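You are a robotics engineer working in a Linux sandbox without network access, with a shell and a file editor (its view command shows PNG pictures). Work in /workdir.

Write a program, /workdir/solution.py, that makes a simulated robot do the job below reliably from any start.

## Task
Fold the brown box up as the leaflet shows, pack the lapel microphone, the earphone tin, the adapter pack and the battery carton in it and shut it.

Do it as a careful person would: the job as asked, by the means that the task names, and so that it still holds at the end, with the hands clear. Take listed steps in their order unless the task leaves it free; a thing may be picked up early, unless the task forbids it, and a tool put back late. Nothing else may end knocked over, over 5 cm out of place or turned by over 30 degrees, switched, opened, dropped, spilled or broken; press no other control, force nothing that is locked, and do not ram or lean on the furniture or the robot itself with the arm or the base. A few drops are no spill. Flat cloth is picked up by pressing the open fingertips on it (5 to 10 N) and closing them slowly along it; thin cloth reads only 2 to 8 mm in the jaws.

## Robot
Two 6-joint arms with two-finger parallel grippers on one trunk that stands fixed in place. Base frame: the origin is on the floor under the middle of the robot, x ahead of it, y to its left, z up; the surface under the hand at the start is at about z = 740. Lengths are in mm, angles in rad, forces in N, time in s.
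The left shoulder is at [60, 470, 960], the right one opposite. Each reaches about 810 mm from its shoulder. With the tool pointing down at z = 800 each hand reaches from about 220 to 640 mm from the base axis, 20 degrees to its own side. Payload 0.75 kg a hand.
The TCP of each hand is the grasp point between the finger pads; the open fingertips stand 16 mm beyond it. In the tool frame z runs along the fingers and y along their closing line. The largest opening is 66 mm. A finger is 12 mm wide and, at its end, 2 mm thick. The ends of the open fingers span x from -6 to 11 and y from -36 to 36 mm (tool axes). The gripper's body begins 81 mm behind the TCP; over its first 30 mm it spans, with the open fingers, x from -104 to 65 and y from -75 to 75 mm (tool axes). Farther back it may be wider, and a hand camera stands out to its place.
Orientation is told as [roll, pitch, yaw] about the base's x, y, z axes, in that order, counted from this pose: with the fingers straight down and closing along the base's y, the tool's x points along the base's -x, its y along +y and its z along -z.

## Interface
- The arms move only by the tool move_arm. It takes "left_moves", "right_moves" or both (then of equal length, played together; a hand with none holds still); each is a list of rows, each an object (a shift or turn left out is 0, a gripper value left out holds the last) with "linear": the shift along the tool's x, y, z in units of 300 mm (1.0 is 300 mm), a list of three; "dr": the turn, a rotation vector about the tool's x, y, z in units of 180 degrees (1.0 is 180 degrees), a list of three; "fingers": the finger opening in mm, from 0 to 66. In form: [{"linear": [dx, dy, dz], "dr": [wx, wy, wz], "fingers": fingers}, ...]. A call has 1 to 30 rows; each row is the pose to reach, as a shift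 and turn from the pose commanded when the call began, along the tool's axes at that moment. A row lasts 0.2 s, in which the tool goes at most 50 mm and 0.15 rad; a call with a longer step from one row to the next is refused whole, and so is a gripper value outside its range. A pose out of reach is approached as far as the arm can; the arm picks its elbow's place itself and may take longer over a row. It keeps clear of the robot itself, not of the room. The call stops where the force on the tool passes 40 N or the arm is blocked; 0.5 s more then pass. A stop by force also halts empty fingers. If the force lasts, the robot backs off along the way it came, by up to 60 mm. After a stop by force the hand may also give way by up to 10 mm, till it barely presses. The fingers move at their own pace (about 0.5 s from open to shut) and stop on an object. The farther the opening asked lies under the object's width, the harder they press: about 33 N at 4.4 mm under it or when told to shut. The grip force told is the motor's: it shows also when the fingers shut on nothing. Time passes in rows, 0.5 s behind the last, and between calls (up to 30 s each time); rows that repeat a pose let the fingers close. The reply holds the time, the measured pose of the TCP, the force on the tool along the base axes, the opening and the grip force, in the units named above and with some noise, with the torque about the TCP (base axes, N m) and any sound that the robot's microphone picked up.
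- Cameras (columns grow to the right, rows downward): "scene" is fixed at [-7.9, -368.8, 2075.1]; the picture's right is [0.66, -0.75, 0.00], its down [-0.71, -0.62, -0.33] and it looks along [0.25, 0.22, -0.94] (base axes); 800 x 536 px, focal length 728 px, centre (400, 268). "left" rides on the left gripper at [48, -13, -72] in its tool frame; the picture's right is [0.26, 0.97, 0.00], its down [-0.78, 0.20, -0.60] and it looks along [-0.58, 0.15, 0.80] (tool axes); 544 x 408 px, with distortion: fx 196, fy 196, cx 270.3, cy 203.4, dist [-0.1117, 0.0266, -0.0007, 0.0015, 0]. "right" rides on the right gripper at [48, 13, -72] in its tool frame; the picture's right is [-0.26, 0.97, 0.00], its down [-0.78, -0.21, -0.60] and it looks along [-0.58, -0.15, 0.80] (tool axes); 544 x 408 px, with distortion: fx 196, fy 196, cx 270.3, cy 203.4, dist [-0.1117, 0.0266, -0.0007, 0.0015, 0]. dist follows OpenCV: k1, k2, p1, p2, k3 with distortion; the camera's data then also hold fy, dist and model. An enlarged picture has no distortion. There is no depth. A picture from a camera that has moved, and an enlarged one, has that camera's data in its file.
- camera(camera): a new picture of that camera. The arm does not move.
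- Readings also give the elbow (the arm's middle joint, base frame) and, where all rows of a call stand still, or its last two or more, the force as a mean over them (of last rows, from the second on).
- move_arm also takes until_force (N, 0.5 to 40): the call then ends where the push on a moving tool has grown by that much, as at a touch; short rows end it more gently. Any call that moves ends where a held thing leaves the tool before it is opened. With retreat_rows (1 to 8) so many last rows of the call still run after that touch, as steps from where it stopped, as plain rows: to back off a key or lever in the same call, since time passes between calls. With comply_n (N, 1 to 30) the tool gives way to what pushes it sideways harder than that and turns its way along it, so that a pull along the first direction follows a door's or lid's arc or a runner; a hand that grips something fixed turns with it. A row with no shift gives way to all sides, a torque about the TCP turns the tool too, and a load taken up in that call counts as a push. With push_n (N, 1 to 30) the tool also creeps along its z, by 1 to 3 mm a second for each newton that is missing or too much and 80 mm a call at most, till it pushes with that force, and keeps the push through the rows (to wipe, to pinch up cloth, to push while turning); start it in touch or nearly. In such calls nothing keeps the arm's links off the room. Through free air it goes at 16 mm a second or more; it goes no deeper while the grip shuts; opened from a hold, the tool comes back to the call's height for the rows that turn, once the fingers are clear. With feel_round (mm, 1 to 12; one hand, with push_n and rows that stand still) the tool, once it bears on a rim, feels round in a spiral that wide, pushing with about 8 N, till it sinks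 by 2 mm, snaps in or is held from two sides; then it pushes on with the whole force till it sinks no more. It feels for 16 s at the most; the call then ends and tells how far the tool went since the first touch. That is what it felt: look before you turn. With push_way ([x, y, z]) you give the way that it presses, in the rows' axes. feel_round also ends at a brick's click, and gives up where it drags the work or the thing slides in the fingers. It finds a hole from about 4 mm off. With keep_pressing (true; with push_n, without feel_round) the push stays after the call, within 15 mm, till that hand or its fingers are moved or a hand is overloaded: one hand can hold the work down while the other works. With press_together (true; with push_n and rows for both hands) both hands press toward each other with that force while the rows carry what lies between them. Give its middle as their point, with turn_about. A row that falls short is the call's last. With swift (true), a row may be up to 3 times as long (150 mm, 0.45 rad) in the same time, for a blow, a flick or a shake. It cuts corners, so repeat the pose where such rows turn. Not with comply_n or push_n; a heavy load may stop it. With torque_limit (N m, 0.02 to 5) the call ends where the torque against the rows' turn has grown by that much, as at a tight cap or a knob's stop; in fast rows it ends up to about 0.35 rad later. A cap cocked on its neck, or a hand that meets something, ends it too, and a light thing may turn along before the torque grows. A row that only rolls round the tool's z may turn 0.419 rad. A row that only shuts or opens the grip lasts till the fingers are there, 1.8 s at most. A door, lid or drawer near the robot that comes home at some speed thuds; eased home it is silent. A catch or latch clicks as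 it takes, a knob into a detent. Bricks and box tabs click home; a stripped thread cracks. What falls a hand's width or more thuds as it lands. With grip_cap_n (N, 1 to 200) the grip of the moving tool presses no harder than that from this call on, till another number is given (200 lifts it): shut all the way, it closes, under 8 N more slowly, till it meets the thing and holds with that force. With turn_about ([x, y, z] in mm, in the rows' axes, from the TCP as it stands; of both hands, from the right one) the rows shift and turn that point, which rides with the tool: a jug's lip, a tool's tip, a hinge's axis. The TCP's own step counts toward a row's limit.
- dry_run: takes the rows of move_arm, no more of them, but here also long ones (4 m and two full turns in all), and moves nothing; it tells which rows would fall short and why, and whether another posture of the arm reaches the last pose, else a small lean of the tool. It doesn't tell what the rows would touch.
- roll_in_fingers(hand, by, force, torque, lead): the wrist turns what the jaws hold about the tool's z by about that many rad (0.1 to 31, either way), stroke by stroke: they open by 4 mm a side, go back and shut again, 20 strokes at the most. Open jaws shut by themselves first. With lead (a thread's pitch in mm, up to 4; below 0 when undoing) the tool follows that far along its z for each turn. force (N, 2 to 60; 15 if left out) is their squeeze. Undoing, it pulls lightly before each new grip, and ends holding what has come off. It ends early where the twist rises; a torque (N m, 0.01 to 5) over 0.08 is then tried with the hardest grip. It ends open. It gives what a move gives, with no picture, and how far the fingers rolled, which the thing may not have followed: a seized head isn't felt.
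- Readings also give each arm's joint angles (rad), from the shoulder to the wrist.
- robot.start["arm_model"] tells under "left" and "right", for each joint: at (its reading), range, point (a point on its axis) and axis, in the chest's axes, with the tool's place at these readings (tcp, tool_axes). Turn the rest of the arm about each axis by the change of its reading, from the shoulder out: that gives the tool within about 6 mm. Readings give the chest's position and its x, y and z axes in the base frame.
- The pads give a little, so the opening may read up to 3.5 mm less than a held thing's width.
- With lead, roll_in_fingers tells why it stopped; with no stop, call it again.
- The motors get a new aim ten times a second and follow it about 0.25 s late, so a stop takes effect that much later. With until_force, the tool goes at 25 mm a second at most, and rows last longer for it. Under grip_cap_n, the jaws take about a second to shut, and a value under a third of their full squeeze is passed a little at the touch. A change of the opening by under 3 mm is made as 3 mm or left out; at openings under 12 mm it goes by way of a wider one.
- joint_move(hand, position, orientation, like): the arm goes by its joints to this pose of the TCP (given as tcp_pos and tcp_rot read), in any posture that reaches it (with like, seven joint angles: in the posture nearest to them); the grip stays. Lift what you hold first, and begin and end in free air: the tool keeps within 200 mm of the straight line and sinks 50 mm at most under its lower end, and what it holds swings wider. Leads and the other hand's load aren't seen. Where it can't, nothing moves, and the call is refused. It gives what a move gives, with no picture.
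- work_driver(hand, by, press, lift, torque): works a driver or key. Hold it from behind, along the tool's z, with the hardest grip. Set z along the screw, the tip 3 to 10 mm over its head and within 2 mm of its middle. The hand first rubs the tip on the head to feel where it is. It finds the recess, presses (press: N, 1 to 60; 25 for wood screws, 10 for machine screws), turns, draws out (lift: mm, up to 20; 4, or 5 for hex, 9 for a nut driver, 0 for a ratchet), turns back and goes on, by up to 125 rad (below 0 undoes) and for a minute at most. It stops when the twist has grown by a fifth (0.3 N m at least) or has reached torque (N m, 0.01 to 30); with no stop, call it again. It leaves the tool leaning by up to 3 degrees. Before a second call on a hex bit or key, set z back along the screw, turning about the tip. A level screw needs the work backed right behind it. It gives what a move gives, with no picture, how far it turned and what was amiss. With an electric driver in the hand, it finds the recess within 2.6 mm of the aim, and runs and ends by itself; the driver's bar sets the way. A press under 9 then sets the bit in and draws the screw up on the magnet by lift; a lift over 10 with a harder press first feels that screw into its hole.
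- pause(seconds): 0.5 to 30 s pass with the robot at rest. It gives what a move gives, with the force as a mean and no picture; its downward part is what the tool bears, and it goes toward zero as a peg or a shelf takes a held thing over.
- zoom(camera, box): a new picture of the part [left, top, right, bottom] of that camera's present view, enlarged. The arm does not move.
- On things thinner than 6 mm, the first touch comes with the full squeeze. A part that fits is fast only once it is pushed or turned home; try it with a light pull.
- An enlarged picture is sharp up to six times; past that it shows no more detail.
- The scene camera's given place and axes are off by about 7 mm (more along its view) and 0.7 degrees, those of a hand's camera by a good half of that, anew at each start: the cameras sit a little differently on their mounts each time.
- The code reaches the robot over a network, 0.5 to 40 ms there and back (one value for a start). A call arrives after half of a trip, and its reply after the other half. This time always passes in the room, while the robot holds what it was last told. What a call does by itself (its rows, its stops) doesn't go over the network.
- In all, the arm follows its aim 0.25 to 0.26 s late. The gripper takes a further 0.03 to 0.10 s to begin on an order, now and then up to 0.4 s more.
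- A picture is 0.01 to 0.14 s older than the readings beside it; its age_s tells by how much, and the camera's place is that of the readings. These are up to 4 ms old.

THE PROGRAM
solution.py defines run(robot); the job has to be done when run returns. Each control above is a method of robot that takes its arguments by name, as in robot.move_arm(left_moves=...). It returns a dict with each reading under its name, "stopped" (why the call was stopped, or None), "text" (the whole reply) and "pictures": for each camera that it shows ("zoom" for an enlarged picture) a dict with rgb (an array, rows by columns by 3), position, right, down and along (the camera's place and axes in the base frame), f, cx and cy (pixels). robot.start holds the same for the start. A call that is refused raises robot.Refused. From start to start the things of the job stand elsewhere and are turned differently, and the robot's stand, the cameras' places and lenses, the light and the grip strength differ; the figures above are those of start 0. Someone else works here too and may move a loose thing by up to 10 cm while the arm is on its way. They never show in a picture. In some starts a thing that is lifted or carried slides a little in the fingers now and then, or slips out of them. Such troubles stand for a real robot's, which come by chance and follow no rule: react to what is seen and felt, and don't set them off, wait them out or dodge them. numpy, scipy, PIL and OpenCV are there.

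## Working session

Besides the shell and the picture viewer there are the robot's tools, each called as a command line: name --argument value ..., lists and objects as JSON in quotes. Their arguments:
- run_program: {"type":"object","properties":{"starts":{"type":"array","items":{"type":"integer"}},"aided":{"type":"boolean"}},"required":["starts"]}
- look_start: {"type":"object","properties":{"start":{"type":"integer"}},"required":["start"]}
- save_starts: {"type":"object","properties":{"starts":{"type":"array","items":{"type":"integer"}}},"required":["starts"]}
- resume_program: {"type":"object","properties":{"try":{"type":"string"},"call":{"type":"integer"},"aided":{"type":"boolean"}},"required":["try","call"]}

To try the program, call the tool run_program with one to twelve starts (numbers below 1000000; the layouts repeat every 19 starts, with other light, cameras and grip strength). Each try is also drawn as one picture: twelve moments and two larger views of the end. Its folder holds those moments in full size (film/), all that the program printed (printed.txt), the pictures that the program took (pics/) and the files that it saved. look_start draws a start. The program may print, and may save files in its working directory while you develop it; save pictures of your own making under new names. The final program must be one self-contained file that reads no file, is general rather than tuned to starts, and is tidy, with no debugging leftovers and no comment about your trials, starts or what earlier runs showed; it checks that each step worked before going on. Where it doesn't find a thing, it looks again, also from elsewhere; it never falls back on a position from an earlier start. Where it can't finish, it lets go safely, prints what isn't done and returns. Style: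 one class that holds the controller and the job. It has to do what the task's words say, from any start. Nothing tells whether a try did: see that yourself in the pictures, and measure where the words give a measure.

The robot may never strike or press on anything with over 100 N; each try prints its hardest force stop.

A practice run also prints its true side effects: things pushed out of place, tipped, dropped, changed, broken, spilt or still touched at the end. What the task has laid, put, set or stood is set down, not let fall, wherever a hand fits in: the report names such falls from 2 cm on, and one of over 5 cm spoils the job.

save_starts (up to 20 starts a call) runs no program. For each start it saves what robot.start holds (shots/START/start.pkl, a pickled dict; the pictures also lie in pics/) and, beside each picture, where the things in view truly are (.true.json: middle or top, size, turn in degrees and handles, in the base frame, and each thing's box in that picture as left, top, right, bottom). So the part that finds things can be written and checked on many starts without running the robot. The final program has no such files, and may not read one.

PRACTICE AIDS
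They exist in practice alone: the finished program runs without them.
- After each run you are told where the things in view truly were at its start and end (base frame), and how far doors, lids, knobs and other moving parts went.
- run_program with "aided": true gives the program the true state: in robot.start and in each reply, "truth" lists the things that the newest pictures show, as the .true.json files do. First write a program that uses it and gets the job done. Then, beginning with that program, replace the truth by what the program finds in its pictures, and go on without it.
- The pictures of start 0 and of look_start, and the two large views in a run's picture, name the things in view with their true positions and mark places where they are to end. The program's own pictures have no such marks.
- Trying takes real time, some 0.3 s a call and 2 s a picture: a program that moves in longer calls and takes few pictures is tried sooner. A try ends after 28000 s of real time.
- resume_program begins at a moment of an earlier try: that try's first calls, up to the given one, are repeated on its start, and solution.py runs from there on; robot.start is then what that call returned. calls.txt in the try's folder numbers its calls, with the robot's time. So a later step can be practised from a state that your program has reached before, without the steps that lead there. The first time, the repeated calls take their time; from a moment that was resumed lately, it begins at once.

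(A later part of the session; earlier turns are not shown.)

run_program --starts '[146,147,148,149,150,151,152,153,154,156,157,158]' --aided true

```text
start 146: the program ran to its end; ended at 1532 s after 893 calls; force stops 1, the hardest at 40 N; side effects: none; picture: runs/071_start146/film.png
truly, at the start (base frame, mm): brown box middle [376.0, 34.0, 741.0], turned -8.0 degrees; lapel microphone middle [495.0, -279.0, 754.0], turned -89.0 degrees; brown box inside top [376.0, 36.0, 743.0], turned -8.0 degrees; earphone tin middle [414.0, -276.0, 754.0], turned -92.0 degrees; adapter pack middle [339.0, -273.0, 754.0], turned -95.0 degrees; battery carton middle [272.0, -271.0, 753.0], turned -88.0 degrees; brown box front wall middle [359.0, -81.0, 741.0], turned to -0.0 degrees (shut 90.0, open 0.0); goods tray middle [387.0, -275.0, 745.0], turned -92.0 degrees; brown box left side middle [256.0, 51.0, 741.0], turned to 0.0 degrees (shut 90.0, open 0.0); brown box wall top middle [355.0, -109.0, 741.0], turned to -0.0 degrees (shut 90.0, open 0.0); brown box left front ear middle [239.0, -65.0, 741.0], turned to -0.0 degrees (shut 90.0, open 0.0); brown box back wall middle [392.0, 149.0, 741.0], turned to -0.0 degrees (shut 90.0, open 0.0); brown box right side middle [495.0, 17.0, 741.0], turned to 0.0 degrees (shut 90.0, open 0.0); brown box inner wall middle [351.0, -136.0, 741.0], turned to 0.0 degrees (shut 90.0, open 0.0); brown box left back ear middle [272.0, 166.0, 741.0], turned to 0.0 degrees (shut 90.0, open 0.0); brown box right front ear middle [479.0, -99.0, 741.0], turned to -0.0 degrees (shut 90.0, open 0.0)
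truly, at the end (base frame, mm): brown box middle [435.0, -44.0, 741.0], turned 2.0 degrees; brown box inside top [434.0, -42.0, 743.0], turned 2.0 degrees; goods tray middle [387.0, -275.0, 745.0], turned -92.0 degrees
truly, parts that move: brown box front wall turns from 90 (shut) to 0 (open) degrees: -0 at the start, -0.2 to 90.6 on the way, 89.5 at the end; brown box left side turns from 90 (shut) to 0 (open) degrees: 0 at the start, 0 to 157.1 on the way, 89.8 at the end; brown box wall top turns from 90 (shut) to 0 (open) degrees: -0 at the start, -0.2 to 98.3 on the way, 82.2 at the end; brown box left front ear turns from 90 (shut) to 0 (open) degrees: -0 at the start, -66 to 145.2 on the way, 89.6 at the end; brown box back wall turns from 90 (shut) to 0 (open) degrees: -0 at the start, -0.1 to 90.5 on the way, 87.6 at the end; brown box right side turns from 90 (shut) to 0 (open) degrees: 0 at the start, 0 to 158.3 on the way, 90 at the end; brown box inner wall turns from 90 (shut) to 0 (open) degrees: 0 at the start, 0 to 99.8 on the way, 96.9 at the end; brown box left back ear turns from 90 (shut) to 0 (open) degrees: 0 at the start, -66 to 147.1 on the way, 89.4 at the end

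start 147: the program ran to its end; ended at 1530 s after 889 calls; force stops 0; side effects: none; picture: runs/071_start147/film.png
truly, at the start (base frame, mm): brown box middle [427.0, 28.0, 741.0], turned -6.0 degrees; lapel microphone middle [560.0, -266.0, 754.0], turned -80.0 degrees; brown box inside top [427.0, 30.0, 743.0], turned -6.0 degrees; earphone tin middle [480.0, -276.0, 754.0], turned -83.0 degrees; adapter pack middle [405.0, -284.0, 754.0], turned -86.0 degrees; battery carton middle [339.0, -292.0, 753.0], turned -79.0 degrees; brown box left side middle [307.0, 42.0, 741.0], turned to 0.0 degrees (shut 90.0, open 0.0); brown box left front ear middle [294.0, -75.0, 741.0], turned to -0.0 degrees (shut 90.0, open 0.0); brown box left back ear middle [320.0, 157.0, 741.0], turned to 0.0 degrees (shut 90.0, open 0.0); brown box front wall middle [414.0, -87.0, 741.0], turned to -0.0 degrees (shut 90.0, open 0.0); brown box wall top middle [411.0, -115.0, 741.0], turned to -0.0 degrees (shut 90.0, open 0.0); brown box inner wall middle [408.0, -142.0, 741.0], turned to 0.0 degrees (shut 90.0, open 0.0); brown box back wall middle [440.0, 144.0, 741.0], turned to -0.0 degrees (shut 90.0, open 0.0); goods tray middle [453.0, -279.0, 745.0], turned -83.0 degrees; brown box right side middle [548.0, 14.0, 741.0], turned to 0.0 degrees (shut 90.0, open 0.0); brown box left lid wing middle [343.0, 270.0, 741.0], turned to 0.0 degrees (shut 90.0, open 0.0)
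truly, at the end (base frame, mm): brown box middle [432.0, -58.0, 741.0], turned 0.0 degrees; lapel microphone middle [466.0, -85.0, 753.0], turned -89.0 degrees; brown box inside top [432.0, -56.0, 743.0], turned 0.0 degrees; goods tray middle [453.0, -279.0, 745.0], turned -83.0 degrees
truly, parts that move: brown box left side turns from 90 (shut) to 0 (open) degrees: 0 at the start, 0 to 151.8 on the way, 89.6 at the end; brown box left front ear turns from 90 (shut) to 0 (open) degrees: -0 at the start, -49 to 144.3 on the way, 89.6 at the end; brown box left back ear turns from 90 (shut) to 0 (open) degrees: 0 at the start, -49 to 144.5 on the way, 89.4 at the end; brown box front wall turns from 90 (shut) to 0 (open) degrees: -0 at the start, -0.3 to 90.6 on the way, 89.5 at the end; brown box wall top turns from 90 (shut) to 0 (open) degrees: -0 at the start, -0 to 98.2 on the way, 81.9 at the end; brown box inner wall turns from 90 (shut) to 0 (open) degrees: 0 at the start, -0.3 to 100.7 on the way, 97.2 at the end; brown box back wall turns from 90 (shut) to 0 (open) degrees: -0 at the start, -0.1 to 90.5 on the way, 87.6 at the end; brown box right side turns from 90 (shut) to 0 (open) degrees: 0 at the start, 0 to 154.2 on the way, 89.7 at the end

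start 148: the program ran to its end; ended at 1512 s after 881 calls; force stops 0; side effects: none; picture: runs/071_start148/film.png
truly, at the start (base frame, mm): brown box middle [466.0, 5.0, 741.0], turned 2.0 degrees; lapel microphone middle [535.0, -276.0, 754.0], turned -93.0 degrees; brown box inside top [466.0, 7.0, 743.0], turned 2.0 degrees; earphone tin middle [454.0, -267.0, 754.0], turned -96.0 degrees; adapter pack middle [380.0, -259.0, 754.0], turned -99.0 degrees; battery carton middle [313.0, -253.0, 753.0], turned -92.0 degrees; brown box left side middle [345.0, 2.0, 741.0], turned to 0.0 degrees (shut 90.0, open 0.0); brown box left back ear middle [342.0, 117.0, 741.0], turned to 0.0 degrees (shut 90.0, open 0.0); brown box left front ear middle [348.0, -116.0, 741.0], turned to -0.0 degrees (shut 90.0, open 0.0); goods tray middle [428.0, -264.0, 745.0], turned -96.0 degrees; brown box back wall middle [463.0, 121.0, 741.0], turned to -0.0 degrees (shut 90.0, open 0.0); brown box front wall middle [469.0, -111.0, 741.0], turned to -0.0 degrees (shut 90.0, open 0.0); brown box left lid wing middle [348.0, 232.0, 741.0], turned to 0.0 degrees (shut 90.0, open 0.0); brown box wall top middle [470.0, -139.0, 741.0], turned to -0.0 degrees (shut 90.0, open 0.0); brown box inner wall middle [471.0, -166.0, 741.0], turned to 0.0 degrees (shut 90.0, open 0.0); brown box lid middle [459.0, 232.0, 741.0], turned to 0.0 degrees (shut 90.0, open 0.0)
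truly, at the end (base frame, mm): brown box middle [432.0, -51.0, 741.0], turned 1.0 degrees; lapel microphone middle [467.0, -75.0, 753.0], turned -89.0 degrees; brown box inside top [432.0, -50.0, 743.0], turned 1.0 degrees; goods tray middle [428.0, -264.0, 745.0], turned -96.0 degrees
truly, parts that move: brown box left side turns from 90 (shut) to 0 (open) degrees: 0 at the start, 0 to 157.8 on the way, 89.9 at the end; brown box left back ear turns from 90 (shut) to 0 (open) degrees: 0 at the start, -68.3 to 147.4 on the way, 89.4 at the end; brown box left front ear turns from 90 (shut) to 0 (open) degrees: -0 at the start, -68.4 to 148.7 on the way, 89.6 at the end; brown box back wall turns from 90 (shut) to 0 (open) degrees: -0 at the start, -0.1 to 90.5 on the way, 87.5 at the end; brown box front wall turns from 90 (shut) to 0 (open) degrees: -0 at the start, -0.3 to 90.6 on the way, 89.5 at the end; brown box left lid wing turns from 90 (shut) to 0 (open) degrees: 0 at the start, 0 to 151.9 on the way, 88.6 at the end; brown box wall top turns from 90 (shut) to 0 (open) degrees: -0 at the start, -0 to 97.9 on the way, 81.5 at the end; brown box inner wall turns from 90 (shut) to 0 (open) degrees: 0 at the start, -0.1 to 109.4 on the way, 97.6 at the end

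start 149: the program ran to its end; ended at 1517 s after 895 calls; force stops 1, the hardest at 40 N; side effects: none; picture: runs/071_start149/film.png
truly, at the start (base frame, mm): brown box middle [407.0, -3.0, 741.0], turned 0.0 degrees; lapel microphone middle [562.0, -301.0, 754.0], turned -80.0 degrees; brown box inside top [407.0, -1.0, 743.0], turned 0.0 degrees; earphone tin middle [481.0, -311.0, 754.0], turned -83.0 degrees; adapter pack middle [407.0, -321.0, 754.0], turned -86.0 degrees; battery carton middle [340.0, -329.0, 753.0], turned -79.0 degrees; brown box left side middle [286.0, -4.0, 741.0], turned to 0.0 degrees (shut 90.0, open 0.0); brown box back wall middle [406.0, 113.0, 741.0], turned to -0.0 degrees (shut 90.0, open 0.0); brown box left back ear middle [285.0, 112.0, 741.0], turned to 0.0 degrees (shut 90.0, open 0.0); brown box front wall middle [408.0, -119.0, 741.0], turned to -0.0 degrees (shut 90.0, open 0.0); brown box left front ear middle [287.0, -121.0, 741.0], turned to -0.0 degrees (shut 90.0, open 0.0); brown box wall top middle [408.0, -147.0, 741.0], turned to -0.0 degrees (shut 90.0, open 0.0); brown box right side middle [528.0, -2.0, 741.0], turned to 0.0 degrees (shut 90.0, open 0.0); brown box inner wall middle [408.0, -175.0, 741.0], turned to 0.0 degrees (shut 90.0, open 0.0); brown box right back ear middle [527.0, 114.0, 741.0], turned to 0.0 degrees (shut 90.0, open 0.0); goods tray middle [454.0, -315.0, 745.0], turned -83.0 degrees
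truly, at the end (base frame, mm): brown box middle [428.0, -57.0, 741.0], turned 2.0 degrees; lapel microphone middle [462.0, -81.0, 753.0], turned -87.0 degrees; brown box inside top [428.0, -55.0, 743.0], turned 2.0 degrees; goods tray middle [454.0, -315.0, 745.0], turned -83.0 degrees; brown box wall top middle [431.0, -145.0, 791.0], turned to 82.0 degrees (shut 90.0, open 0.0)
truly, parts that move: brown box left side turns from 90 (shut) to 0 (open) degrees: 0 at the start, 0 to 158.1 on the way, 89.8 at the end; brown box back wall turns from 90 (shut) to 0 (open) degrees: -0 at the start, -0.1 to 90.5 on the way, 87.6 at the end; brown box left back ear turns from 90 (shut) to 0 (open) degrees: 0 at the start, -69.4 to 145.5 on the way, 89.4 at the end; brown box front wall turns from 90 (shut) to 0 (open) degrees: -0 at the start, -0.3 to 90.6 on the way, 89.5 at the end; brown box left front ear turns from 90 (shut) to 0 (open) degrees: -0 at the start, -69.4 to 145 on the way, 89.6 at the end; brown box wall top turns from 90 (shut) to 0 (open) degrees: -0 at the start, -0 to 98 on the way, 82 at the end; brown box right side turns from 90 (shut) to 0 (open) degrees: 0 at the start, 0 to 155.2 on the way, 89.8 at the end; brown box inner wall turns from 90 (shut) to 0 (open) degrees: 0 at the start, -0.2 to 101.6 on the way, 97.1 at the end

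start 150: the program ran to its end; ended at 1443 s after 852 calls; force stops 0; side effects: none; picture: runs/071_start150/film.png
truly, at the start (base frame, mm): brown box middle [439.0, 42.0, 741.0], turned -3.0 degrees; lapel microphone middle [587.0, -248.0, 754.0], turned -81.0 degrees; brown box inside top [439.0, 44.0, 743.0], turned -3.0 degrees; earphone tin middle [507.0, -257.0, 754.0], turned -84.0 degrees; adapter pack middle [432.0, -266.0, 754.0], turned -87.0 degrees; battery carton middle [366.0, -273.0, 753.0], turned -80.0 degrees; brown box left side middle [318.0, 48.0, 741.0], turned to 0.0 degrees (shut 90.0, open 0.0); brown box left front ear middle [312.0, -69.0, 741.0], turned to -0.0 degrees (shut 90.0, open 0.0); brown box left back ear middle [324.0, 164.0, 741.0], turned to 0.0 degrees (shut 90.0, open 0.0); brown box front wall middle [433.0, -74.0, 741.0], turned to -0.0 degrees (shut 90.0, open 0.0); brown box back wall middle [445.0, 158.0, 741.0], turned to -0.0 degrees (shut 90.0, open 0.0); brown box wall top middle [431.0, -102.0, 741.0], turned to -0.0 degrees (shut 90.0, open 0.0); goods tray middle [480.0, -260.0, 745.0], turned -84.0 degrees; brown box inner wall middle [430.0, -129.0, 741.0], turned to 0.0 degrees (shut 90.0, open 0.0); brown box right side middle [560.0, 36.0, 741.0], turned to 0.0 degrees (shut 90.0, open 0.0); brown box left lid wing middle [340.0, 278.0, 741.0], turned to 0.0 degrees (shut 90.0, open 0.0)
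truly, at the end (base frame, mm): brown box middle [430.0, -58.0, 741.0], turned 1.0 degrees; brown box inside top [430.0, -56.0, 743.0], turned 1.0 degrees; goods tray middle [480.0, -260.0, 745.0], turned -84.0 degrees
truly, parts that move: brown box left side turns from 90 (shut) to 0 (open) degrees: 0 at the start, 0 to 158.8 on the way, 89.8 at the end; brown box left front ear turns from 90 (shut) to 0 (open) degrees: -0 at the start, -71.6 to 143.9 on the way, 89.6 at the end; brown box left back ear turns from 90 (shut) to 0 (open) degrees: 0 at the start, -71.6 to 151.9 on the way, 89.4 at the end; brown box front wall turns from 90 (shut) to 0 (open) degrees: -0 at the start, -0.3 to 90.7 on the way, 89.5 at the end; brown box back wall turns from 90 (shut) to 0 (open) degrees: -0 at the start, -0.1 to 90.5 on the way, 87.6 at the end; brown box wall top turns from 90 (shut) to 0 (open) degrees: -0 at the start, -0 to 98.1 on the way, 81.5 at the end; brown box inner wall turns from 90 (shut) to 0 (open) degrees: 0 at the start, -0.3 to 100.1 on the way, 97.6 at the end; brown box right side turns from 90 (shut) to 0 (open) degrees: 0 at the start, 0 to 158.8 on the way, 89.9 at the end

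start 151: the program ran to its end; ended at 1483 s after 865 calls; force stops 0; side effects: none; picture: runs/071_start151/film.png
truly, at the start (base frame, mm): brown box middle [449.0, 56.0, 741.0], turned -4.0 degrees; lapel microphone middle [535.0, -300.0, 754.0], turned -100.0 degrees; brown box inside top [449.0, 58.0, 743.0], turned -4.0 degrees; earphone tin middle [456.0, -282.0, 754.0], turned -103.0 degrees; adapter pack middle [383.0, -265.0, 754.0], turned -106.0 degrees; battery carton middle [318.0, -250.0, 753.0], turned -99.0 degrees; goods tray middle [430.0, -276.0, 745.0], turned -103.0 degrees; brown box left side middle [328.0, 64.0, 741.0], turned to 0.0 degrees (shut 90.0, open 0.0); brown box left front ear middle [321.0, -53.0, 741.0], turned to -0.0 degrees (shut 90.0, open 0.0); brown box left back ear middle [336.0, 179.0, 741.0], turned to 0.0 degrees (shut 90.0, open 0.0); brown box front wall middle [442.0, -60.0, 741.0], turned to -0.0 degrees (shut 90.0, open 0.0); brown box inner wall middle [438.0, -115.0, 741.0], turned to 0.0 degrees (shut 90.0, open 0.0); brown box back wall middle [457.0, 172.0, 741.0], turned to -0.0 degrees (shut 90.0, open 0.0); brown box wall top middle [440.0, -88.0, 741.0], turned to -0.0 degrees (shut 90.0, open 0.0); brown box left lid wing middle [353.0, 293.0, 741.0], turned to 0.0 degrees (shut 90.0, open 0.0); brown box right front ear middle [563.0, -69.0, 741.0], turned to -0.0 degrees (shut 90.0, open 0.0)
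truly, at the end (base frame, mm): brown box middle [433.0, -54.0, 741.0], turned 1.0 degrees; brown box inside top [433.0, -53.0, 743.0], turned 1.0 degrees; goods tray middle [430.0, -276.0, 745.0], turned -103.0 degrees
truly, parts that move: brown box left side turns from 90 (shut) to 0 (open) degrees: 0 at the start, 0 to 158.7 on the way, 89.8 at the end; brown box left front ear turns from 90 (shut) to 0 (open) degrees: -0 at the start, -71.7 to 144.3 on the way, 89.6 at the end; brown box left back ear turns from 90 (shut) to 0 (open) degrees: 0 at the start, -71.6 to 144.7 on the way, 89.4 at the end; brown box front wall turns from 90 (shut) to 0 (open) degrees: -0 at the start, -0.2 to 90.6 on the way, 89.5 at the end; brown box inner wall turns from 90 (shut) to 0 (open) degrees: 0 at the start, -0.3 to 100.5 on the way, 96.3 at the end; brown box back wall turns from 90 (shut) to 0 (open) degrees: -0 at the start, -0.1 to 90.5 on the way, 87.5 at the end; brown box wall top turns from 90 (shut) to 0 (open) degrees: -0 at the start, -0 to 97.8 on the way, 82.8 at the end; brown box left lid wing turns from 90 (shut) to 0 (open) degrees: 0 at the start, 0 to 155.8 on the way, 89.1 at the end

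start 152: the program ran to its end; ended at 1626 s after 950 calls; force stops 2, the hardest at 40 N; side effects: none; picture: runs/071_start152/film.png
truly, at the start (base frame, mm): brown box middle [398.0, -14.0, 741.0], turned 16.0 degrees; lapel microphone middle [486.0, -363.0, 754.0], turned -101.0 degrees; brown box inside top [397.0, -13.0, 743.0], turned 16.0 degrees; earphone tin middle [407.0, -343.0, 754.0], turned -104.0 degrees; adapter pack middle [335.0, -324.0, 754.0], turned -107.0 degrees; battery carton middle [270.0, -308.0, 753.0], turned -100.0 degrees; brown box left side middle [281.0, -47.0, 741.0], turned to 0.0 degrees (shut 90.0, open 0.0); brown box left back ear middle [250.0, 64.0, 741.0], turned to 0.0 degrees (shut 90.0, open 0.0); brown box left front ear middle [313.0, -160.0, 741.0], turned to -0.0 degrees (shut 90.0, open 0.0); brown box back wall middle [366.0, 98.0, 741.0], turned to -0.0 degrees (shut 90.0, open 0.0); brown box front wall middle [429.0, -126.0, 741.0], turned to -0.0 degrees (shut 90.0, open 0.0); brown box wall top middle [437.0, -153.0, 741.0], turned to -0.0 degrees (shut 90.0, open 0.0); brown box inner wall middle [444.0, -179.0, 741.0], turned to 0.0 degrees (shut 90.0, open 0.0); brown box left lid wing middle [228.0, 178.0, 741.0], turned to 0.0 degrees (shut 90.0, open 0.0); brown box right side middle [514.0, 19.0, 741.0], turned to 0.0 degrees (shut 90.0, open 0.0); brown box lid middle [336.0, 205.0, 741.0], turned to 0.0 degrees (shut 90.0, open 0.0)
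truly, at the end (base frame, mm): brown box middle [428.0, -58.0, 741.0], turned -2.0 degrees; lapel microphone middle [462.0, -87.0, 753.0], turned -91.0 degrees; brown box inside top [428.0, -57.0, 743.0], turned -2.0 degrees; goods tray middle [381.0, -336.0, 745.0], turned -104.0 degrees
truly, parts that move: brown box left side turns from 90 (shut) to 0 (open) degrees: 0 at the start, 0 to 152.3 on the way, 89.9 at the end; brown box left back ear turns from 90 (shut) to 0 (open) degrees: 0 at the start, -49.7 to 148.2 on the way, 89.4 at the end; brown box left front ear turns from 90 (shut) to 0 (open) degrees: -0 at the start, -49.7 to 147.1 on the way, 89.6 at the end; brown box back wall turns from 90 (shut) to 0 (open) degrees: -0 at the start, -0.2 to 90.5 on the way, 87.6 at the end; brown box front wall turns from 90 (shut) to 0 (open) degrees: -0 at the start, -0.3 to 91.2 on the way, 89.5 at the end; brown box wall top turns from 90 (shut) to 0 (open) degrees: -0 at the start, -0.1 to 97.8 on the way, 82.3 at the end; brown box inner wall turns from 90 (shut) to 0 (open) degrees: 0 at the start, -0.1 to 109 on the way, 96.8 at the end; brown box left lid wing turns from 90 (shut) to 0 (open) degrees: 0 at the start, 0 to 157 on the way, 89.6 at the end

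start 153: the program ran to its end; ended at 1430 s after 838 calls; force stops 0; side effects: none; picture: runs/071_start153/film.png
truly, at the start (base frame, mm): brown box middle [440.0, 44.0, 741.0], turned -10.0 degrees; lapel microphone middle [540.0, -281.0, 754.0], turned -82.0 degrees; brown box inside top [440.0, 45.0, 743.0], turned -10.0 degrees; earphone tin middle [459.0, -288.0, 754.0], turned -85.0 degrees; adapter pack middle [384.0, -295.0, 754.0], turned -88.0 degrees; battery carton middle [318.0, -302.0, 753.0], turned -81.0 degrees; brown box left front ear middle [301.0, -52.0, 741.0], turned to -0.0 degrees (shut 90.0, open 0.0); brown box left side middle [321.0, 64.0, 741.0], turned to 0.0 degrees (shut 90.0, open 0.0); brown box front wall middle [420.0, -71.0, 741.0], turned to -0.0 degrees (shut 90.0, open 0.0); brown box wall top middle [416.0, -99.0, 741.0], turned to -0.0 degrees (shut 90.0, open 0.0); brown box inner wall middle [411.0, -126.0, 741.0], turned to 0.0 degrees (shut 90.0, open 0.0); brown box left back ear middle [340.0, 178.0, 741.0], turned to 0.0 degrees (shut 90.0, open 0.0); goods tray middle [432.0, -291.0, 745.0], turned -85.0 degrees; brown box back wall middle [460.0, 158.0, 741.0], turned to -0.0 degrees (shut 90.0, open 0.0); brown box right front ear middle [539.0, -93.0, 741.0], turned to -0.0 degrees (shut 90.0, open 0.0); brown box right side middle [559.0, 23.0, 741.0], turned to 0.0 degrees (shut 90.0, open 0.0)
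truly, at the end (base frame, mm): brown box middle [423.0, -62.0, 741.0], turned 1.0 degrees; brown box inside top [423.0, -61.0, 743.0], turned 1.0 degrees; goods tray middle [432.0, -291.0, 745.0], turned -85.0 degrees
truly, parts that move: brown box left front ear turns from 90 (shut) to 0 (open) degrees: -0 at the start, -55 to 144.4 on the way, 89.6 at the end; brown box left side turns from 90 (shut) to 0 (open) degrees: 0 at the start, 0 to 153.5 on the way, 89.8 at the end; brown box front wall turns from 90 (shut) to 0 (open) degrees: -0 at the start, -0.2 to 90.6 on the way, 89.5 at the end; brown box wall top turns from 90 (shut) to 0 (open) degrees: -0 at the start, -0.3 to 97.9 on the way, 80.9 at the end; brown box inner wall turns from 90 (shut) to 0 (open) degrees: 0 at the start, 0 to 109.6 on the way, 98.2 at the end; brown box left back ear turns from 90 (shut) to 0 (open) degrees: 0 at the start, -54.9 to 146.4 on the way, 89.4 at the end; brown box back wall turns from 90 (shut) to 0 (open) degrees: -0 at the start, -0.1 to 90.5 on the way, 87.5 at the end; brown box right front ear turns from 90 (shut) to 0 (open) degrees: -0 at the start, -62.7 to 143.6 on the way, 89.6 at the end

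start 154: the program ran to its end; ended at 1549 s after 901 calls; force stops 0; side effects: none; picture: runs/071_start154/film.png
truly, at the start (base frame, mm): brown box middle [436.0, 49.0, 741.0], turned 1.0 degrees; lapel microphone middle [528.0, -280.0, 754.0], turned -84.0 degrees; brown box inside top [436.0, 51.0, 743.0], turned 1.0 degrees; earphone tin middle [447.0, -283.0, 754.0], turned -87.0 degrees; adapter pack middle [372.0, -287.0, 754.0], turned -90.0 degrees; battery carton middle [305.0, -290.0, 753.0], turned -83.0 degrees; brown box left side middle [314.0, 47.0, 741.0], turned to 0.0 degrees (shut 90.0, open 0.0); brown box left front ear middle [317.0, -71.0, 741.0], turned to -0.0 degrees (shut 90.0, open 0.0); brown box left back ear middle [312.0, 163.0, 741.0], turned to 0.0 degrees (shut 90.0, open 0.0); brown box front wall middle [438.0, -67.0, 741.0], turned to -0.0 degrees (shut 90.0, open 0.0); brown box back wall middle [433.0, 166.0, 741.0], turned to -0.0 degrees (shut 90.0, open 0.0); brown box wall top middle [439.0, -95.0, 741.0], turned to -0.0 degrees (shut 90.0, open 0.0); brown box inner wall middle [439.0, -122.0, 741.0], turned to 0.0 degrees (shut 90.0, open 0.0); brown box right side middle [557.0, 52.0, 741.0], turned to 0.0 degrees (shut 90.0, open 0.0); goods tray middle [420.0, -285.0, 745.0], turned -87.0 degrees; brown box right front ear middle [559.0, -66.0, 741.0], turned to -0.0 degrees (shut 90.0, open 0.0)
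truly, at the end (base frame, mm): brown box middle [436.0, -57.0, 741.0], turned 0.0 degrees; brown box inside top [436.0, -55.0, 743.0], turned 0.0 degrees; goods tray middle [420.0, -285.0, 745.0], turned -87.0 degrees
truly, parts that move: brown box left side turns from 90 (shut) to 0 (open) degrees: 0 at the start, 0 to 158 on the way, 90 at the end; brown box left front ear turns from 90 (shut) to 0 (open) degrees: -0 at the start, -69 to 143.2 on the way, 89.6 at the end; brown box left back ear turns from 90 (shut) to 0 (open) degrees: 0 at the start, -69 to 145.7 on the way, 89.4 at the end; brown box front wall turns from 90 (shut) to 0 (open) degrees: -0 at the start, -0.3 to 91.2 on the way, 89.6 at the end; brown box back wall turns from 90 (shut) to 0 (open) degrees: -0 at the start, -0.1 to 90.5 on the way, 87.6 at the end; brown box wall top turns from 90 (shut) to 0 (open) degrees: -0 at the start, -0 to 98.5 on the way, 82.2 at the end; brown box inner wall turns from 90 (shut) to 0 (open) degrees: 0 at the start, -0.2 to 100.8 on the way, 98.2 at the end; brown box right side turns from 90 (shut) to 0 (open) degrees: 0 at the start, 0 to 146.7 on the way, 89.4 at the end

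start 156: the program ran to its end; ended at 1438 s after 840 calls; force stops 1, the hardest at 40 N; side effects: none; picture: runs/071_start156/film.png
truly, at the start (base frame, mm): brown box middle [445.0, 37.0, 741.0], turned -2.0 degrees; lapel microphone middle [551.0, -291.0, 754.0], turned -91.0 degrees; brown box inside top [445.0, 38.0, 743.0], turned -2.0 degrees; earphone tin middle [470.0, -286.0, 754.0], turned -94.0 degrees; adapter pack middle [396.0, -281.0, 754.0], turned -97.0 degrees; battery carton middle [329.0, -276.0, 753.0], turned -90.0 degrees; goods tray middle [444.0, -284.0, 745.0], turned -94.0 degrees; brown box left side middle [324.0, 40.0, 741.0], turned to 0.0 degrees (shut 90.0, open 0.0); brown box left front ear middle [321.0, -77.0, 741.0], turned to -0.0 degrees (shut 90.0, open 0.0); brown box left back ear middle [328.0, 156.0, 741.0], turned to 0.0 degrees (shut 90.0, open 0.0); brown box front wall middle [442.0, -80.0, 741.0], turned to -0.0 degrees (shut 90.0, open 0.0); brown box inner wall middle [440.0, -135.0, 741.0], turned to 0.0 degrees (shut 90.0, open 0.0); brown box back wall middle [449.0, 153.0, 741.0], turned to -0.0 degrees (shut 90.0, open 0.0); brown box wall top middle [441.0, -107.0, 741.0], turned to -0.0 degrees (shut 90.0, open 0.0); brown box left lid wing middle [341.0, 271.0, 741.0], turned to 0.0 degrees (shut 90.0, open 0.0); brown box right side middle [566.0, 33.0, 741.0], turned to 0.0 degrees (shut 90.0, open 0.0)
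truly, at the end (base frame, mm): brown box middle [431.0, -52.0, 741.0], turned 1.0 degrees; brown box inside top [431.0, -50.0, 743.0], turned 1.0 degrees; goods tray middle [444.0, -284.0, 745.0], turned -94.0 degrees
truly, parts that move: brown box left side turns from 90 (shut) to 0 (open) degrees: 0 at the start, 0 to 157.9 on the way, 89.9 at the end; brown box left front ear turns from 90 (shut) to 0 (open) degrees: -0 at the start, -68.9 to 145.7 on the way, 89.6 at the end; brown box left back ear turns from 90 (shut) to 0 (open) degrees: 0 at the start, -68.9 to 145.8 on the way, 89.4 at the end; brown box front wall turns from 90 (shut) to 0 (open) degrees: -0 at the start, -0.2 to 90.7 on the way, 89.5 at the end; brown box inner wall turns from 90 (shut) to 0 (open) degrees: 0 at the start, -0.2 to 109.2 on the way, 97.8 at the end; brown box back wall turns from 90 (shut) to 0 (open) degrees: -0 at the start, -0.1 to 90.5 on the way, 87.6 at the end; brown box wall top turns from 90 (shut) to 0 (open) degrees: -0 at the start, -0 to 98.3 on the way, 81.3 at the end; brown box left lid wing turns from 90 (shut) to 0 (open) degrees: 0 at the start, 0 to 154.6 on the way, 89.5 at the end

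start 157: the program ran to its end; ended at 1419 s after 835 calls; force stops 1, the hardest at 40 N; side effects: none; picture: runs/071_start157/film.png
truly, at the start (base frame, mm): brown box middle [454.0, 42.0, 741.0], turned 6.0 degrees; lapel microphone middle [523.0, -265.0, 754.0], turned -86.0 degrees; brown box inside top [453.0, 43.0, 743.0], turned 6.0 degrees; earphone tin middle [442.0, -267.0, 754.0], turned -89.0 degrees; adapter pack middle [367.0, -269.0, 754.0], turned -92.0 degrees; battery carton middle [300.0, -270.0, 753.0], turned -85.0 degrees; brown box left side middle [333.0, 29.0, 741.0], turned to 0.0 degrees (shut 90.0, open 0.0); brown box left front ear middle [346.0, -88.0, 741.0], turned to -0.0 degrees (shut 90.0, open 0.0); brown box left back ear middle [321.0, 144.0, 741.0], turned to 0.0 degrees (shut 90.0, open 0.0); brown box front wall middle [466.0, -74.0, 741.0], turned to -0.0 degrees (shut 90.0, open 0.0); brown box back wall middle [441.0, 157.0, 741.0], turned to -0.0 degrees (shut 90.0, open 0.0); brown box wall top middle [469.0, -102.0, 741.0], turned to -0.0 degrees (shut 90.0, open 0.0); brown box inner wall middle [472.0, -129.0, 741.0], turned to 0.0 degrees (shut 90.0, open 0.0); goods tray middle [415.0, -268.0, 745.0], turned -89.0 degrees; brown box right side middle [574.0, 55.0, 741.0], turned to 0.0 degrees (shut 90.0, open 0.0); brown box left lid wing middle [318.0, 259.0, 741.0], turned to 0.0 degrees (shut 90.0, open 0.0)
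truly, at the end (base frame, mm): brown box middle [428.0, -54.0, 741.0], turned -1.0 degrees; brown box inside top [428.0, -52.0, 743.0], turned -1.0 degrees; goods tray middle [415.0, -268.0, 745.0], turned -89.0 degrees
truly, parts that move: brown box left side turns from 90 (shut) to 0 (open) degrees: 0 at the start, 0 to 158.1 on the way, 89.8 at the end; brown box left front ear turns from 90 (shut) to 0 (open) degrees: -0 at the start, -69.2 to 144.5 on the way, 89.6 at the end; brown box left back ear turns from 90 (shut) to 0 (open) degrees: 0 at the start, -69.1 to 147.8 on the way, 89.4 at the end; brown box front wall turns from 90 (shut) to 0 (open) degrees: -0 at the start, -0.3 to 91.2 on the way, 89.5 at the end; brown box back wall turns from 90 (shut) to 0 (open) degrees: -0 at the start, -0.1 to 90.5 on the way, 87.5 at the end; brown box wall top turns from 90 (shut) to 0 (open) degrees: -0 at the start, -0.5 to 98.1 on the way, 81.4 at the end; brown box inner wall turns from 90 (shut) to 0 (open) degrees: 0 at the start, -0.3 to 109.3 on the way, 97.7 at the end; brown box right side turns from 90 (shut) to 0 (open) degrees: 0 at the start, 0 to 147.1 on the way, 89.4 at the end

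start 158: the program ran to its end; ended at 1407 s after 826 calls; force stops 0; side effects: none; picture: runs/071_start158/film.png
truly, at the start (base frame, mm): brown box middle [469.0, -11.0, 741.0], turned -10.0 degrees; lapel microphone middle [556.0, -283.0, 754.0], turned -93.0 degrees; brown box inside top [469.0, -9.0, 743.0], turned -10.0 degrees; earphone tin middle [476.0, -273.0, 754.0], turned -96.0 degrees; adapter pack middle [401.0, -265.0, 754.0], turned -99.0 degrees; battery carton middle [335.0, -257.0, 753.0], turned -92.0 degrees; brown box left side middle [349.0, 11.0, 741.0], turned to 0.0 degrees (shut 90.0, open 0.0); brown box left front ear middle [329.0, -105.0, 741.0], turned to -0.0 degrees (shut 90.0, open 0.0); brown box left back ear middle [370.0, 124.0, 741.0], turned to 0.0 degrees (shut 90.0, open 0.0); goods tray middle [449.0, -270.0, 745.0], turned -96.0 degrees; brown box inner wall middle [438.0, -180.0, 741.0], turned to 0.0 degrees (shut 90.0, open 0.0); brown box front wall middle [448.0, -125.0, 741.0], turned to -0.0 degrees (shut 90.0, open 0.0); brown box wall top middle [443.0, -153.0, 741.0], turned to -0.0 degrees (shut 90.0, open 0.0); brown box back wall middle [489.0, 104.0, 741.0], turned to -0.0 degrees (shut 90.0, open 0.0); brown box left lid wing middle [400.0, 236.0, 741.0], turned to 0.0 degrees (shut 90.0, open 0.0); brown box right side middle [588.0, -32.0, 741.0], turned to 0.0 degrees (shut 90.0, open 0.0)
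truly, at the end (base frame, mm): brown box middle [432.0, -55.0, 741.0], turned 2.0 degrees; brown box inside top [432.0, -53.0, 743.0], turned 2.0 degrees; goods tray middle [449.0, -270.0, 745.0], turned -96.0 degrees
truly, parts that move: brown box left side turns from 90 (shut) to 0 (open) degrees: 0 at the start, 0 to 158.5 on the way, 89.8 at the end; brown box left front ear turns from 90 (shut) to 0 (open) degrees: -0 at the start, -70.6 to 142.6 on the way, 89.6 at the end; brown box left back ear turns from 90 (shut) to 0 (open) degrees: 0 at the start, -70.6 to 144.8 on the way, 89.4 at the end; brown box inner wall turns from 90 (shut) to 0 (open) degrees: 0 at the start, -0.6 to 103.2 on the way, 97.6 at the end; brown box front wall turns from 90 (shut) to 0 (open) degrees: -0 at the start, -0.2 to 90.7 on the way, 89.5 at the end; brown box wall top turns from 90 (shut) to 0 (open) degrees: -0 at the start, -0 to 97.9 on the way, 81.4 at the end; brown box back wall turns from 90 (shut) to 0 (open) degrees: -0 at the start, -0.1 to 90.5 on the way, 87.6 at the end; brown box left lid wing turns from 90 (shut) to 0 (open) degrees: 0 at the start, 0 to 154.9 on the way, 89.8 at the end
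```

```bash
cd /workdir && ./outs.sh 12 b 2>&1 | head -120; ls runs | tail -15
```

```text
== runs/071_start146
    cal rms 0.59  box [376.64  29.16 740.  ] -8.48
    [prise_rim_far_wing_14] STOP 457 stopped in row 1 (left hand): the force on the tool
  prise_rim_far_wing_18 493 -> 436 -43 4.5 {far wing: 15} TRUE {far wing: 20}
  fold_rim_near_wing 614 -> 435 -46 2.1 {near wing: 96} 
     find 752 battery carton scene 2.17 [-56.  38.] 21 (TRUE, [-36.0, 44.0, 12.0], 0)
     find 759 battery carton hand 1.88 [-52.  43.] 1 (TRUE, [-36.0, 44.0, 12.0], 0)
      study battery carton 1.03 0.89 [[1.0, -0.02, 0.0, -36.55], [0.02, 1.0, 0.0, 44.63], [0.0, 0.0, 1.0, 12.5]]
     find 807 adapter pack scene 2.16 [-57. -31.] 177 (TRUE, [-35.0, -32.0, 13.0], 0)
      study adapter pack 0.68 0.51 [[1.0, -0.01, 0.0, -35.99], [0.01, 1.0, 0.0, -31.39], [0.0, 0.0, 1.0, 13.5]]
     find 818 battery carton scene 2.23 [-60.  39.] 15 (TRUE, [-36.0, 44.0, 12.0], 0)
     find 825 battery carton hand 1.78 [-50.  43.] 2 (TRUE, [-36.0, 44.0, 12.0], 0)
      study battery carton 1.04 0.88 [[1.0, -0.03, 0.0, -36.82], [0.03, 1.0, 0.0, 44.3], [0.0, 0.0, 1.0, 12.5]]
     find 829 adapter pack scene 1.88 [-51. -33.] 4 (TRUE, [-35.0, -32.0, 13.0], 0)
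     find 836 adapter pack hand 1.64 [-50. -32.] -2 (TRUE, [-35.0, -32.0, 13.0], 0)
      study adapter pack 0.95 0.77 [[1.0, 0.02, 0.0, -36.03], [-0.02, 1.0, 0.0, -31.01], [0.0, 0.0, 1.0, 13.5]]
  shut 838 -> 435 -48 1.9 {back wall: 88, lid: 96, flap: 87} 
    The box is folded, packed and shut.
  steps 29 slides 2
== runs/071_start147
    cal rms 0.59  box [424.3   28.16 740.  ] -6.86
  prise_rim_far_wing_18 531 -> 430 -56 3.8 {far wing: 16} 
  fold_rim_near_wing 648 -> 428 -59 0.2 {near wing: 95} TRUE {flap: 12}
  shut 834 -> 428 -57 -0.1 {back wall: 87, lid: 97, flap: 87} 
    The box is folded, packed and shut.
  steps 31 slides 3
== runs/071_start148
    cal rms 0.88  box [468.11   1.47 740.  ] 1.37
      study battery carton 0.62 0.51 [[1.0, -0.01, 0.0, -35.53], [0.01, 1.0, 0.0, 47.0], [0.0, 0.0, 1.0, 12.5]]
     find 798 adapter pack scene 1.55 [-48. -28.] 0 (TRUE, [-35.0, -29.0, 13.0], 0)
      study adapter pack 0.75 0.47 [[1.0, 0.01, 0.0, -34.87], [-0.01, 1.0, 0.0, -27.55], [0.0, 0.0, 1.0, 13.5]]
     find 809 battery carton scene 1.75 [-42.  45.] 5 (TRUE, [-36.0, 46.0, 12.0], 0)
      study battery carton 0.63 0.54 [[1.0, -0.02, 0.0, -35.59], [0.02, 1.0, 0.0, 46.43], [0.0, 0.0, 1.0, 12.5]]
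      study adapter pack 0.68 0.49 [[1.0, -0.01, 0.0, -35.93], [0.01, 1.0, 0.0, -27.75], [0.0, 0.0, 1.0, 13.5]]
  shut 829 -> 433 -53 0.8 {back wall: 88, lid: 96, flap: 68} TRUE {flap: 86}
    The box is folded, packed and shut.
  steps 29 slides 4
== runs/071_start149
    cal rms 0.72  box [409.54  -6.95 740.  ] -0.09
    [slide] STOP 52 stopped in row 2 (right hand): the force on the tool
     find 754 earphone tin hand 0.18 [  39. -259.] 138 (TRUE, [44.0, -257.0, 14.0], 0)
     find 796 lapel microphone hand 0.17 [ 120. -254.] 8 (TRUE, [125.0, -251.0, 14.0], 0)
  shut 843 -> 429 -60 1.7 {back wall: 86, lid: 98, flap: 87} 
    The box is folded, packed and shut.
  steps 31 slides 5
== runs/071_start150
    cal rms 0.55  box [435.83  41.05 740.  ] -3.27
     find 705 earphone tin hand 0.03 [  74. -197.] 179 (TRUE, [71.0, -202.0, 14.0], 0)
  shut 799 -> 427 -58 1.2 {back wall: 88, lid: 96, flap: 84} 
    The box is folded, packed and shut.
  steps 29 slides 4
== runs/071_start151
    cal rms 1.12  box [445.78  60.89 740.  ] -3.35
     find 725 earphone tin hand 0.07 [  20. -227.] 119 (TRUE, [16.0, -230.0, 14.0], 0)
  shut 814 -> 430 -49 1.8 {back wall: 87, lid: 98, flap: 87} TRUE {near back ear: 89}
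    The box is folded, packed and shut.
  steps 30 slides 4
== runs/071_start152
    cal rms 0.62  box [402.66 -12.77 740.  ] 16.03
    [prise_front_14] STOP 310 stopped in row 3 (right hand): the force on the too
    [prise_rim_far_wing_16] STOP 532 stopped in row 17 (right hand): the force on the to
  prise_rim_far_wing_18 541 -> 431 -51 7.0 {far wing: 18} 
  fold_rim_near_wing 675 -> 434 -53 -1.7 {near wing: 93} 
     find 825 battery carton hand 1.92 [-52.  44.] 5 (TRUE, [-37.0, 45.0, 12.0], 0)
      study battery carton 1.06 0.97 [[-1.0, 0.01, 0.0, -36.82], [-0.01, -1.0, 0.0, 46.21], [0.0, 0.0, 1.0, 12.5]]
     find 870 adapter pack scene 1.1 [-40. -27.] 6 (TRUE, [-33.0, -27.0, 13.0], 0)
     find 877 adapter pack hand 1.3 [-41. -26.] 169 (TRUE, [-33.0, -27.0, 13.0], 0)
      study adapter pack 0.82 0.66 [[-1.0, -0.0, 0.0, -34.15], [0.0, -1.0, 0.0, -24.76], [0.0, 0.0, 1.0, 13.5]]
     find 888 battery carton hand 1.85 [-51.  43.] 5 (TRUE, [-37.0, 45.0, 12.0], 0)
      study battery carton 1.23 0.98 [[-1.0, 0.02, 0.0, -36.6], [-0.02, -1.0, 0.0, 45.46], [0.0, 0.0, 1.0, 12.5]]
     find 899 adapter pack hand 1.38 [-42. -26.] 168 (TRUE, [-33.0, -27.0, 13.0], 0)
      study adapter pack 0.78 0.65 [[-1.0, 0.0, 0.0, -34.33], [-0.0, -1.0, 0.0, -25.07], [0.0, 0.0, 1.0, 13.5]]
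  shut 901 -> 433 -55 -1.4 {back wall: 88, lid: 96, flap: 87} 
    The box is folded, packed and shut.
  steps 32 slides 4
== runs/071_start153
    cal rms 0.53  box [442.96  46.43 740.  ] -9.22
  shut 786 -> 427 -59 1.8 {back wall: 88, lid: 97, flap: 87} 
    The box is folded, packed and shut.
  steps 29 slides 3
== runs/071_start154
    cal rms 0.96  box [432.98  49.23 740.  ] 1.51
     find 802 adapter pack scene 1.96 [ -78. -236.] 33 (TRUE, [-65.0, -232.0, 14.0], 0)
      study adapter pack 0.49 0.48 [[-1.0, -0.01, 0.0, -64.18], [0.01, -1.0, 0.0, -232.39], [0.0, 0.0, 1.0, 13.5]]
      study adapter pack 0.55 0.39 [[1.0, 0.01, 0.0, -36.54], [-0.01, 1.0, 0.0, -27.84], [0.0, 0.0, 1.0, 13.5]]
  shut 846 -> 434 -57 0.5 {back wall: 86, lid: 98, flap: 87} TRUE {near back ear: 89}
    The box is folded, packed and shut.
  steps 31 slides 5
== runs/071_start156
    cal rms 0.7 f box [449.14  30.1  740.  ] -2.09
    [slide] STOP 191 stopped in row 2 (left hand): the force on the tool
  shut 789 -> 434 -57 1.1 {back wall: 88, lid: 96, flap: 87} 
    The box is folded, packed and shut.
  steps 29 slides 4
== runs/071_start157
    cal rms 0.53  box [455.3   41.28 740.  ] 6.32
    [prise_rim_far_wing_14] STOP 458 stopped in row 19 (right hand): the force on the to
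      study battery carton 0.69 0.51 [[-1.0, -0.0, 0.0, -33.37], [0.0, -1.0, 0.0, 48.71], [0.0, 0.0, 1.0, 12.5]]
     find 774 battery carton hand 1.75 [-20.  46.] 176 (TRUE, [-34.0, 47.0, 12.0], 0)
      study battery carton 1.12 0.87 [[-1.0, -0.01, 0.0, -34.92], [0.01, -1.0, 0.0, 48.3], [0.0, 0.0, 1.0, 12.5]]
  shut 783 -> 430 -54 -0.6 {back wall: 87, lid: 97, flap: 87} 
    The box is folded, packed and shut.
  steps 28 slides 3
== runs/071_start158
    cal rms 0.75  box [465.06 -12.32 740.  ] -10.57
  shut 771 -> 428 -55 2.0 {back wall: 88, lid: 96, flap: 87} 
    The box is folded, packed and shut.
  steps 28 slides 3
069_start155
069_start174
070_start137
071_start146
071_start147
071_start148
071_start149
071_start150
071_start151
071_start152
071_start153
071_start154
071_start156
071_start157
071_start158
```

```bash
cd /workdir && cat final.py && wc -l src/* && cat src/0_head.txt
```

```text
"""Builds the clean solution.py from src without the development hooks."""
import glob, re, subprocess
text=open('/workdir/src/0_head.txt').read()+''.join(open(f).read() for f in sorted(glob.glob('/workdir/src/[a-f]_*.py')))
keep=('print(f"Backing off','print("The box is','print(f"Stopped','print(f"Couldn')
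out=[]
for l in text.split('\n'):
    s=l.strip()
    if re.match(r'self\.(note|\w+_note)\(',s) or s.startswith('self.frame =') or (s.startswith('print(') and not s.startswith(keep)): continue
    out.append(l)
text='\n'.join(out).rstrip('\n')+'\n\n\ndef run(robot):\n    BoxPacker(robot).job()\n'
text=re.sub(r'\n{4,}','\n\n\n',text)
assert not re.search(r'note\b|self\.frame|truth|pickle|open\(',text), re.findall(r'.*(?:note\b|self\.frame|truth|pickle|open\().*',text)
open('/workdir/solution.py','w').write(text); compile(text,'solution.py','exec'); print(len(text.split('\n')),'lines; longest',max(map(len,text.split('\n'))))
    10 src/0_head.txt
   175 src/a_geom.py
   217 src/b_blank.py
   162 src/b_fit.py
    90 src/b_goods.py
   344 src/c_core.py
   370 src/d_fold.py
    95 src/dev.py
   142 src/e_goods.py
    98 src/e_lid.py
   226 src/f_job.py
  1929 total
"""Folds a flat mailer blank into a box, packs four things in it and shuts it.

All three cameras first look at the flat blank, which gives its place, the cameras' true places and
the errors of the joints' readings. One hand then holds the card down while the other prises each
panel off the table and bends it so far that it springs back to where it belongs. The lid's wings
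and flap are creased while the table still backs the lid. After each step a model of the box is
fitted to the scene camera's picture, and the step is repeated unless it has worked.

Lengths are in mm and forces in N; fold angles and hand styles are in degrees, other angles in rad.
"""
```

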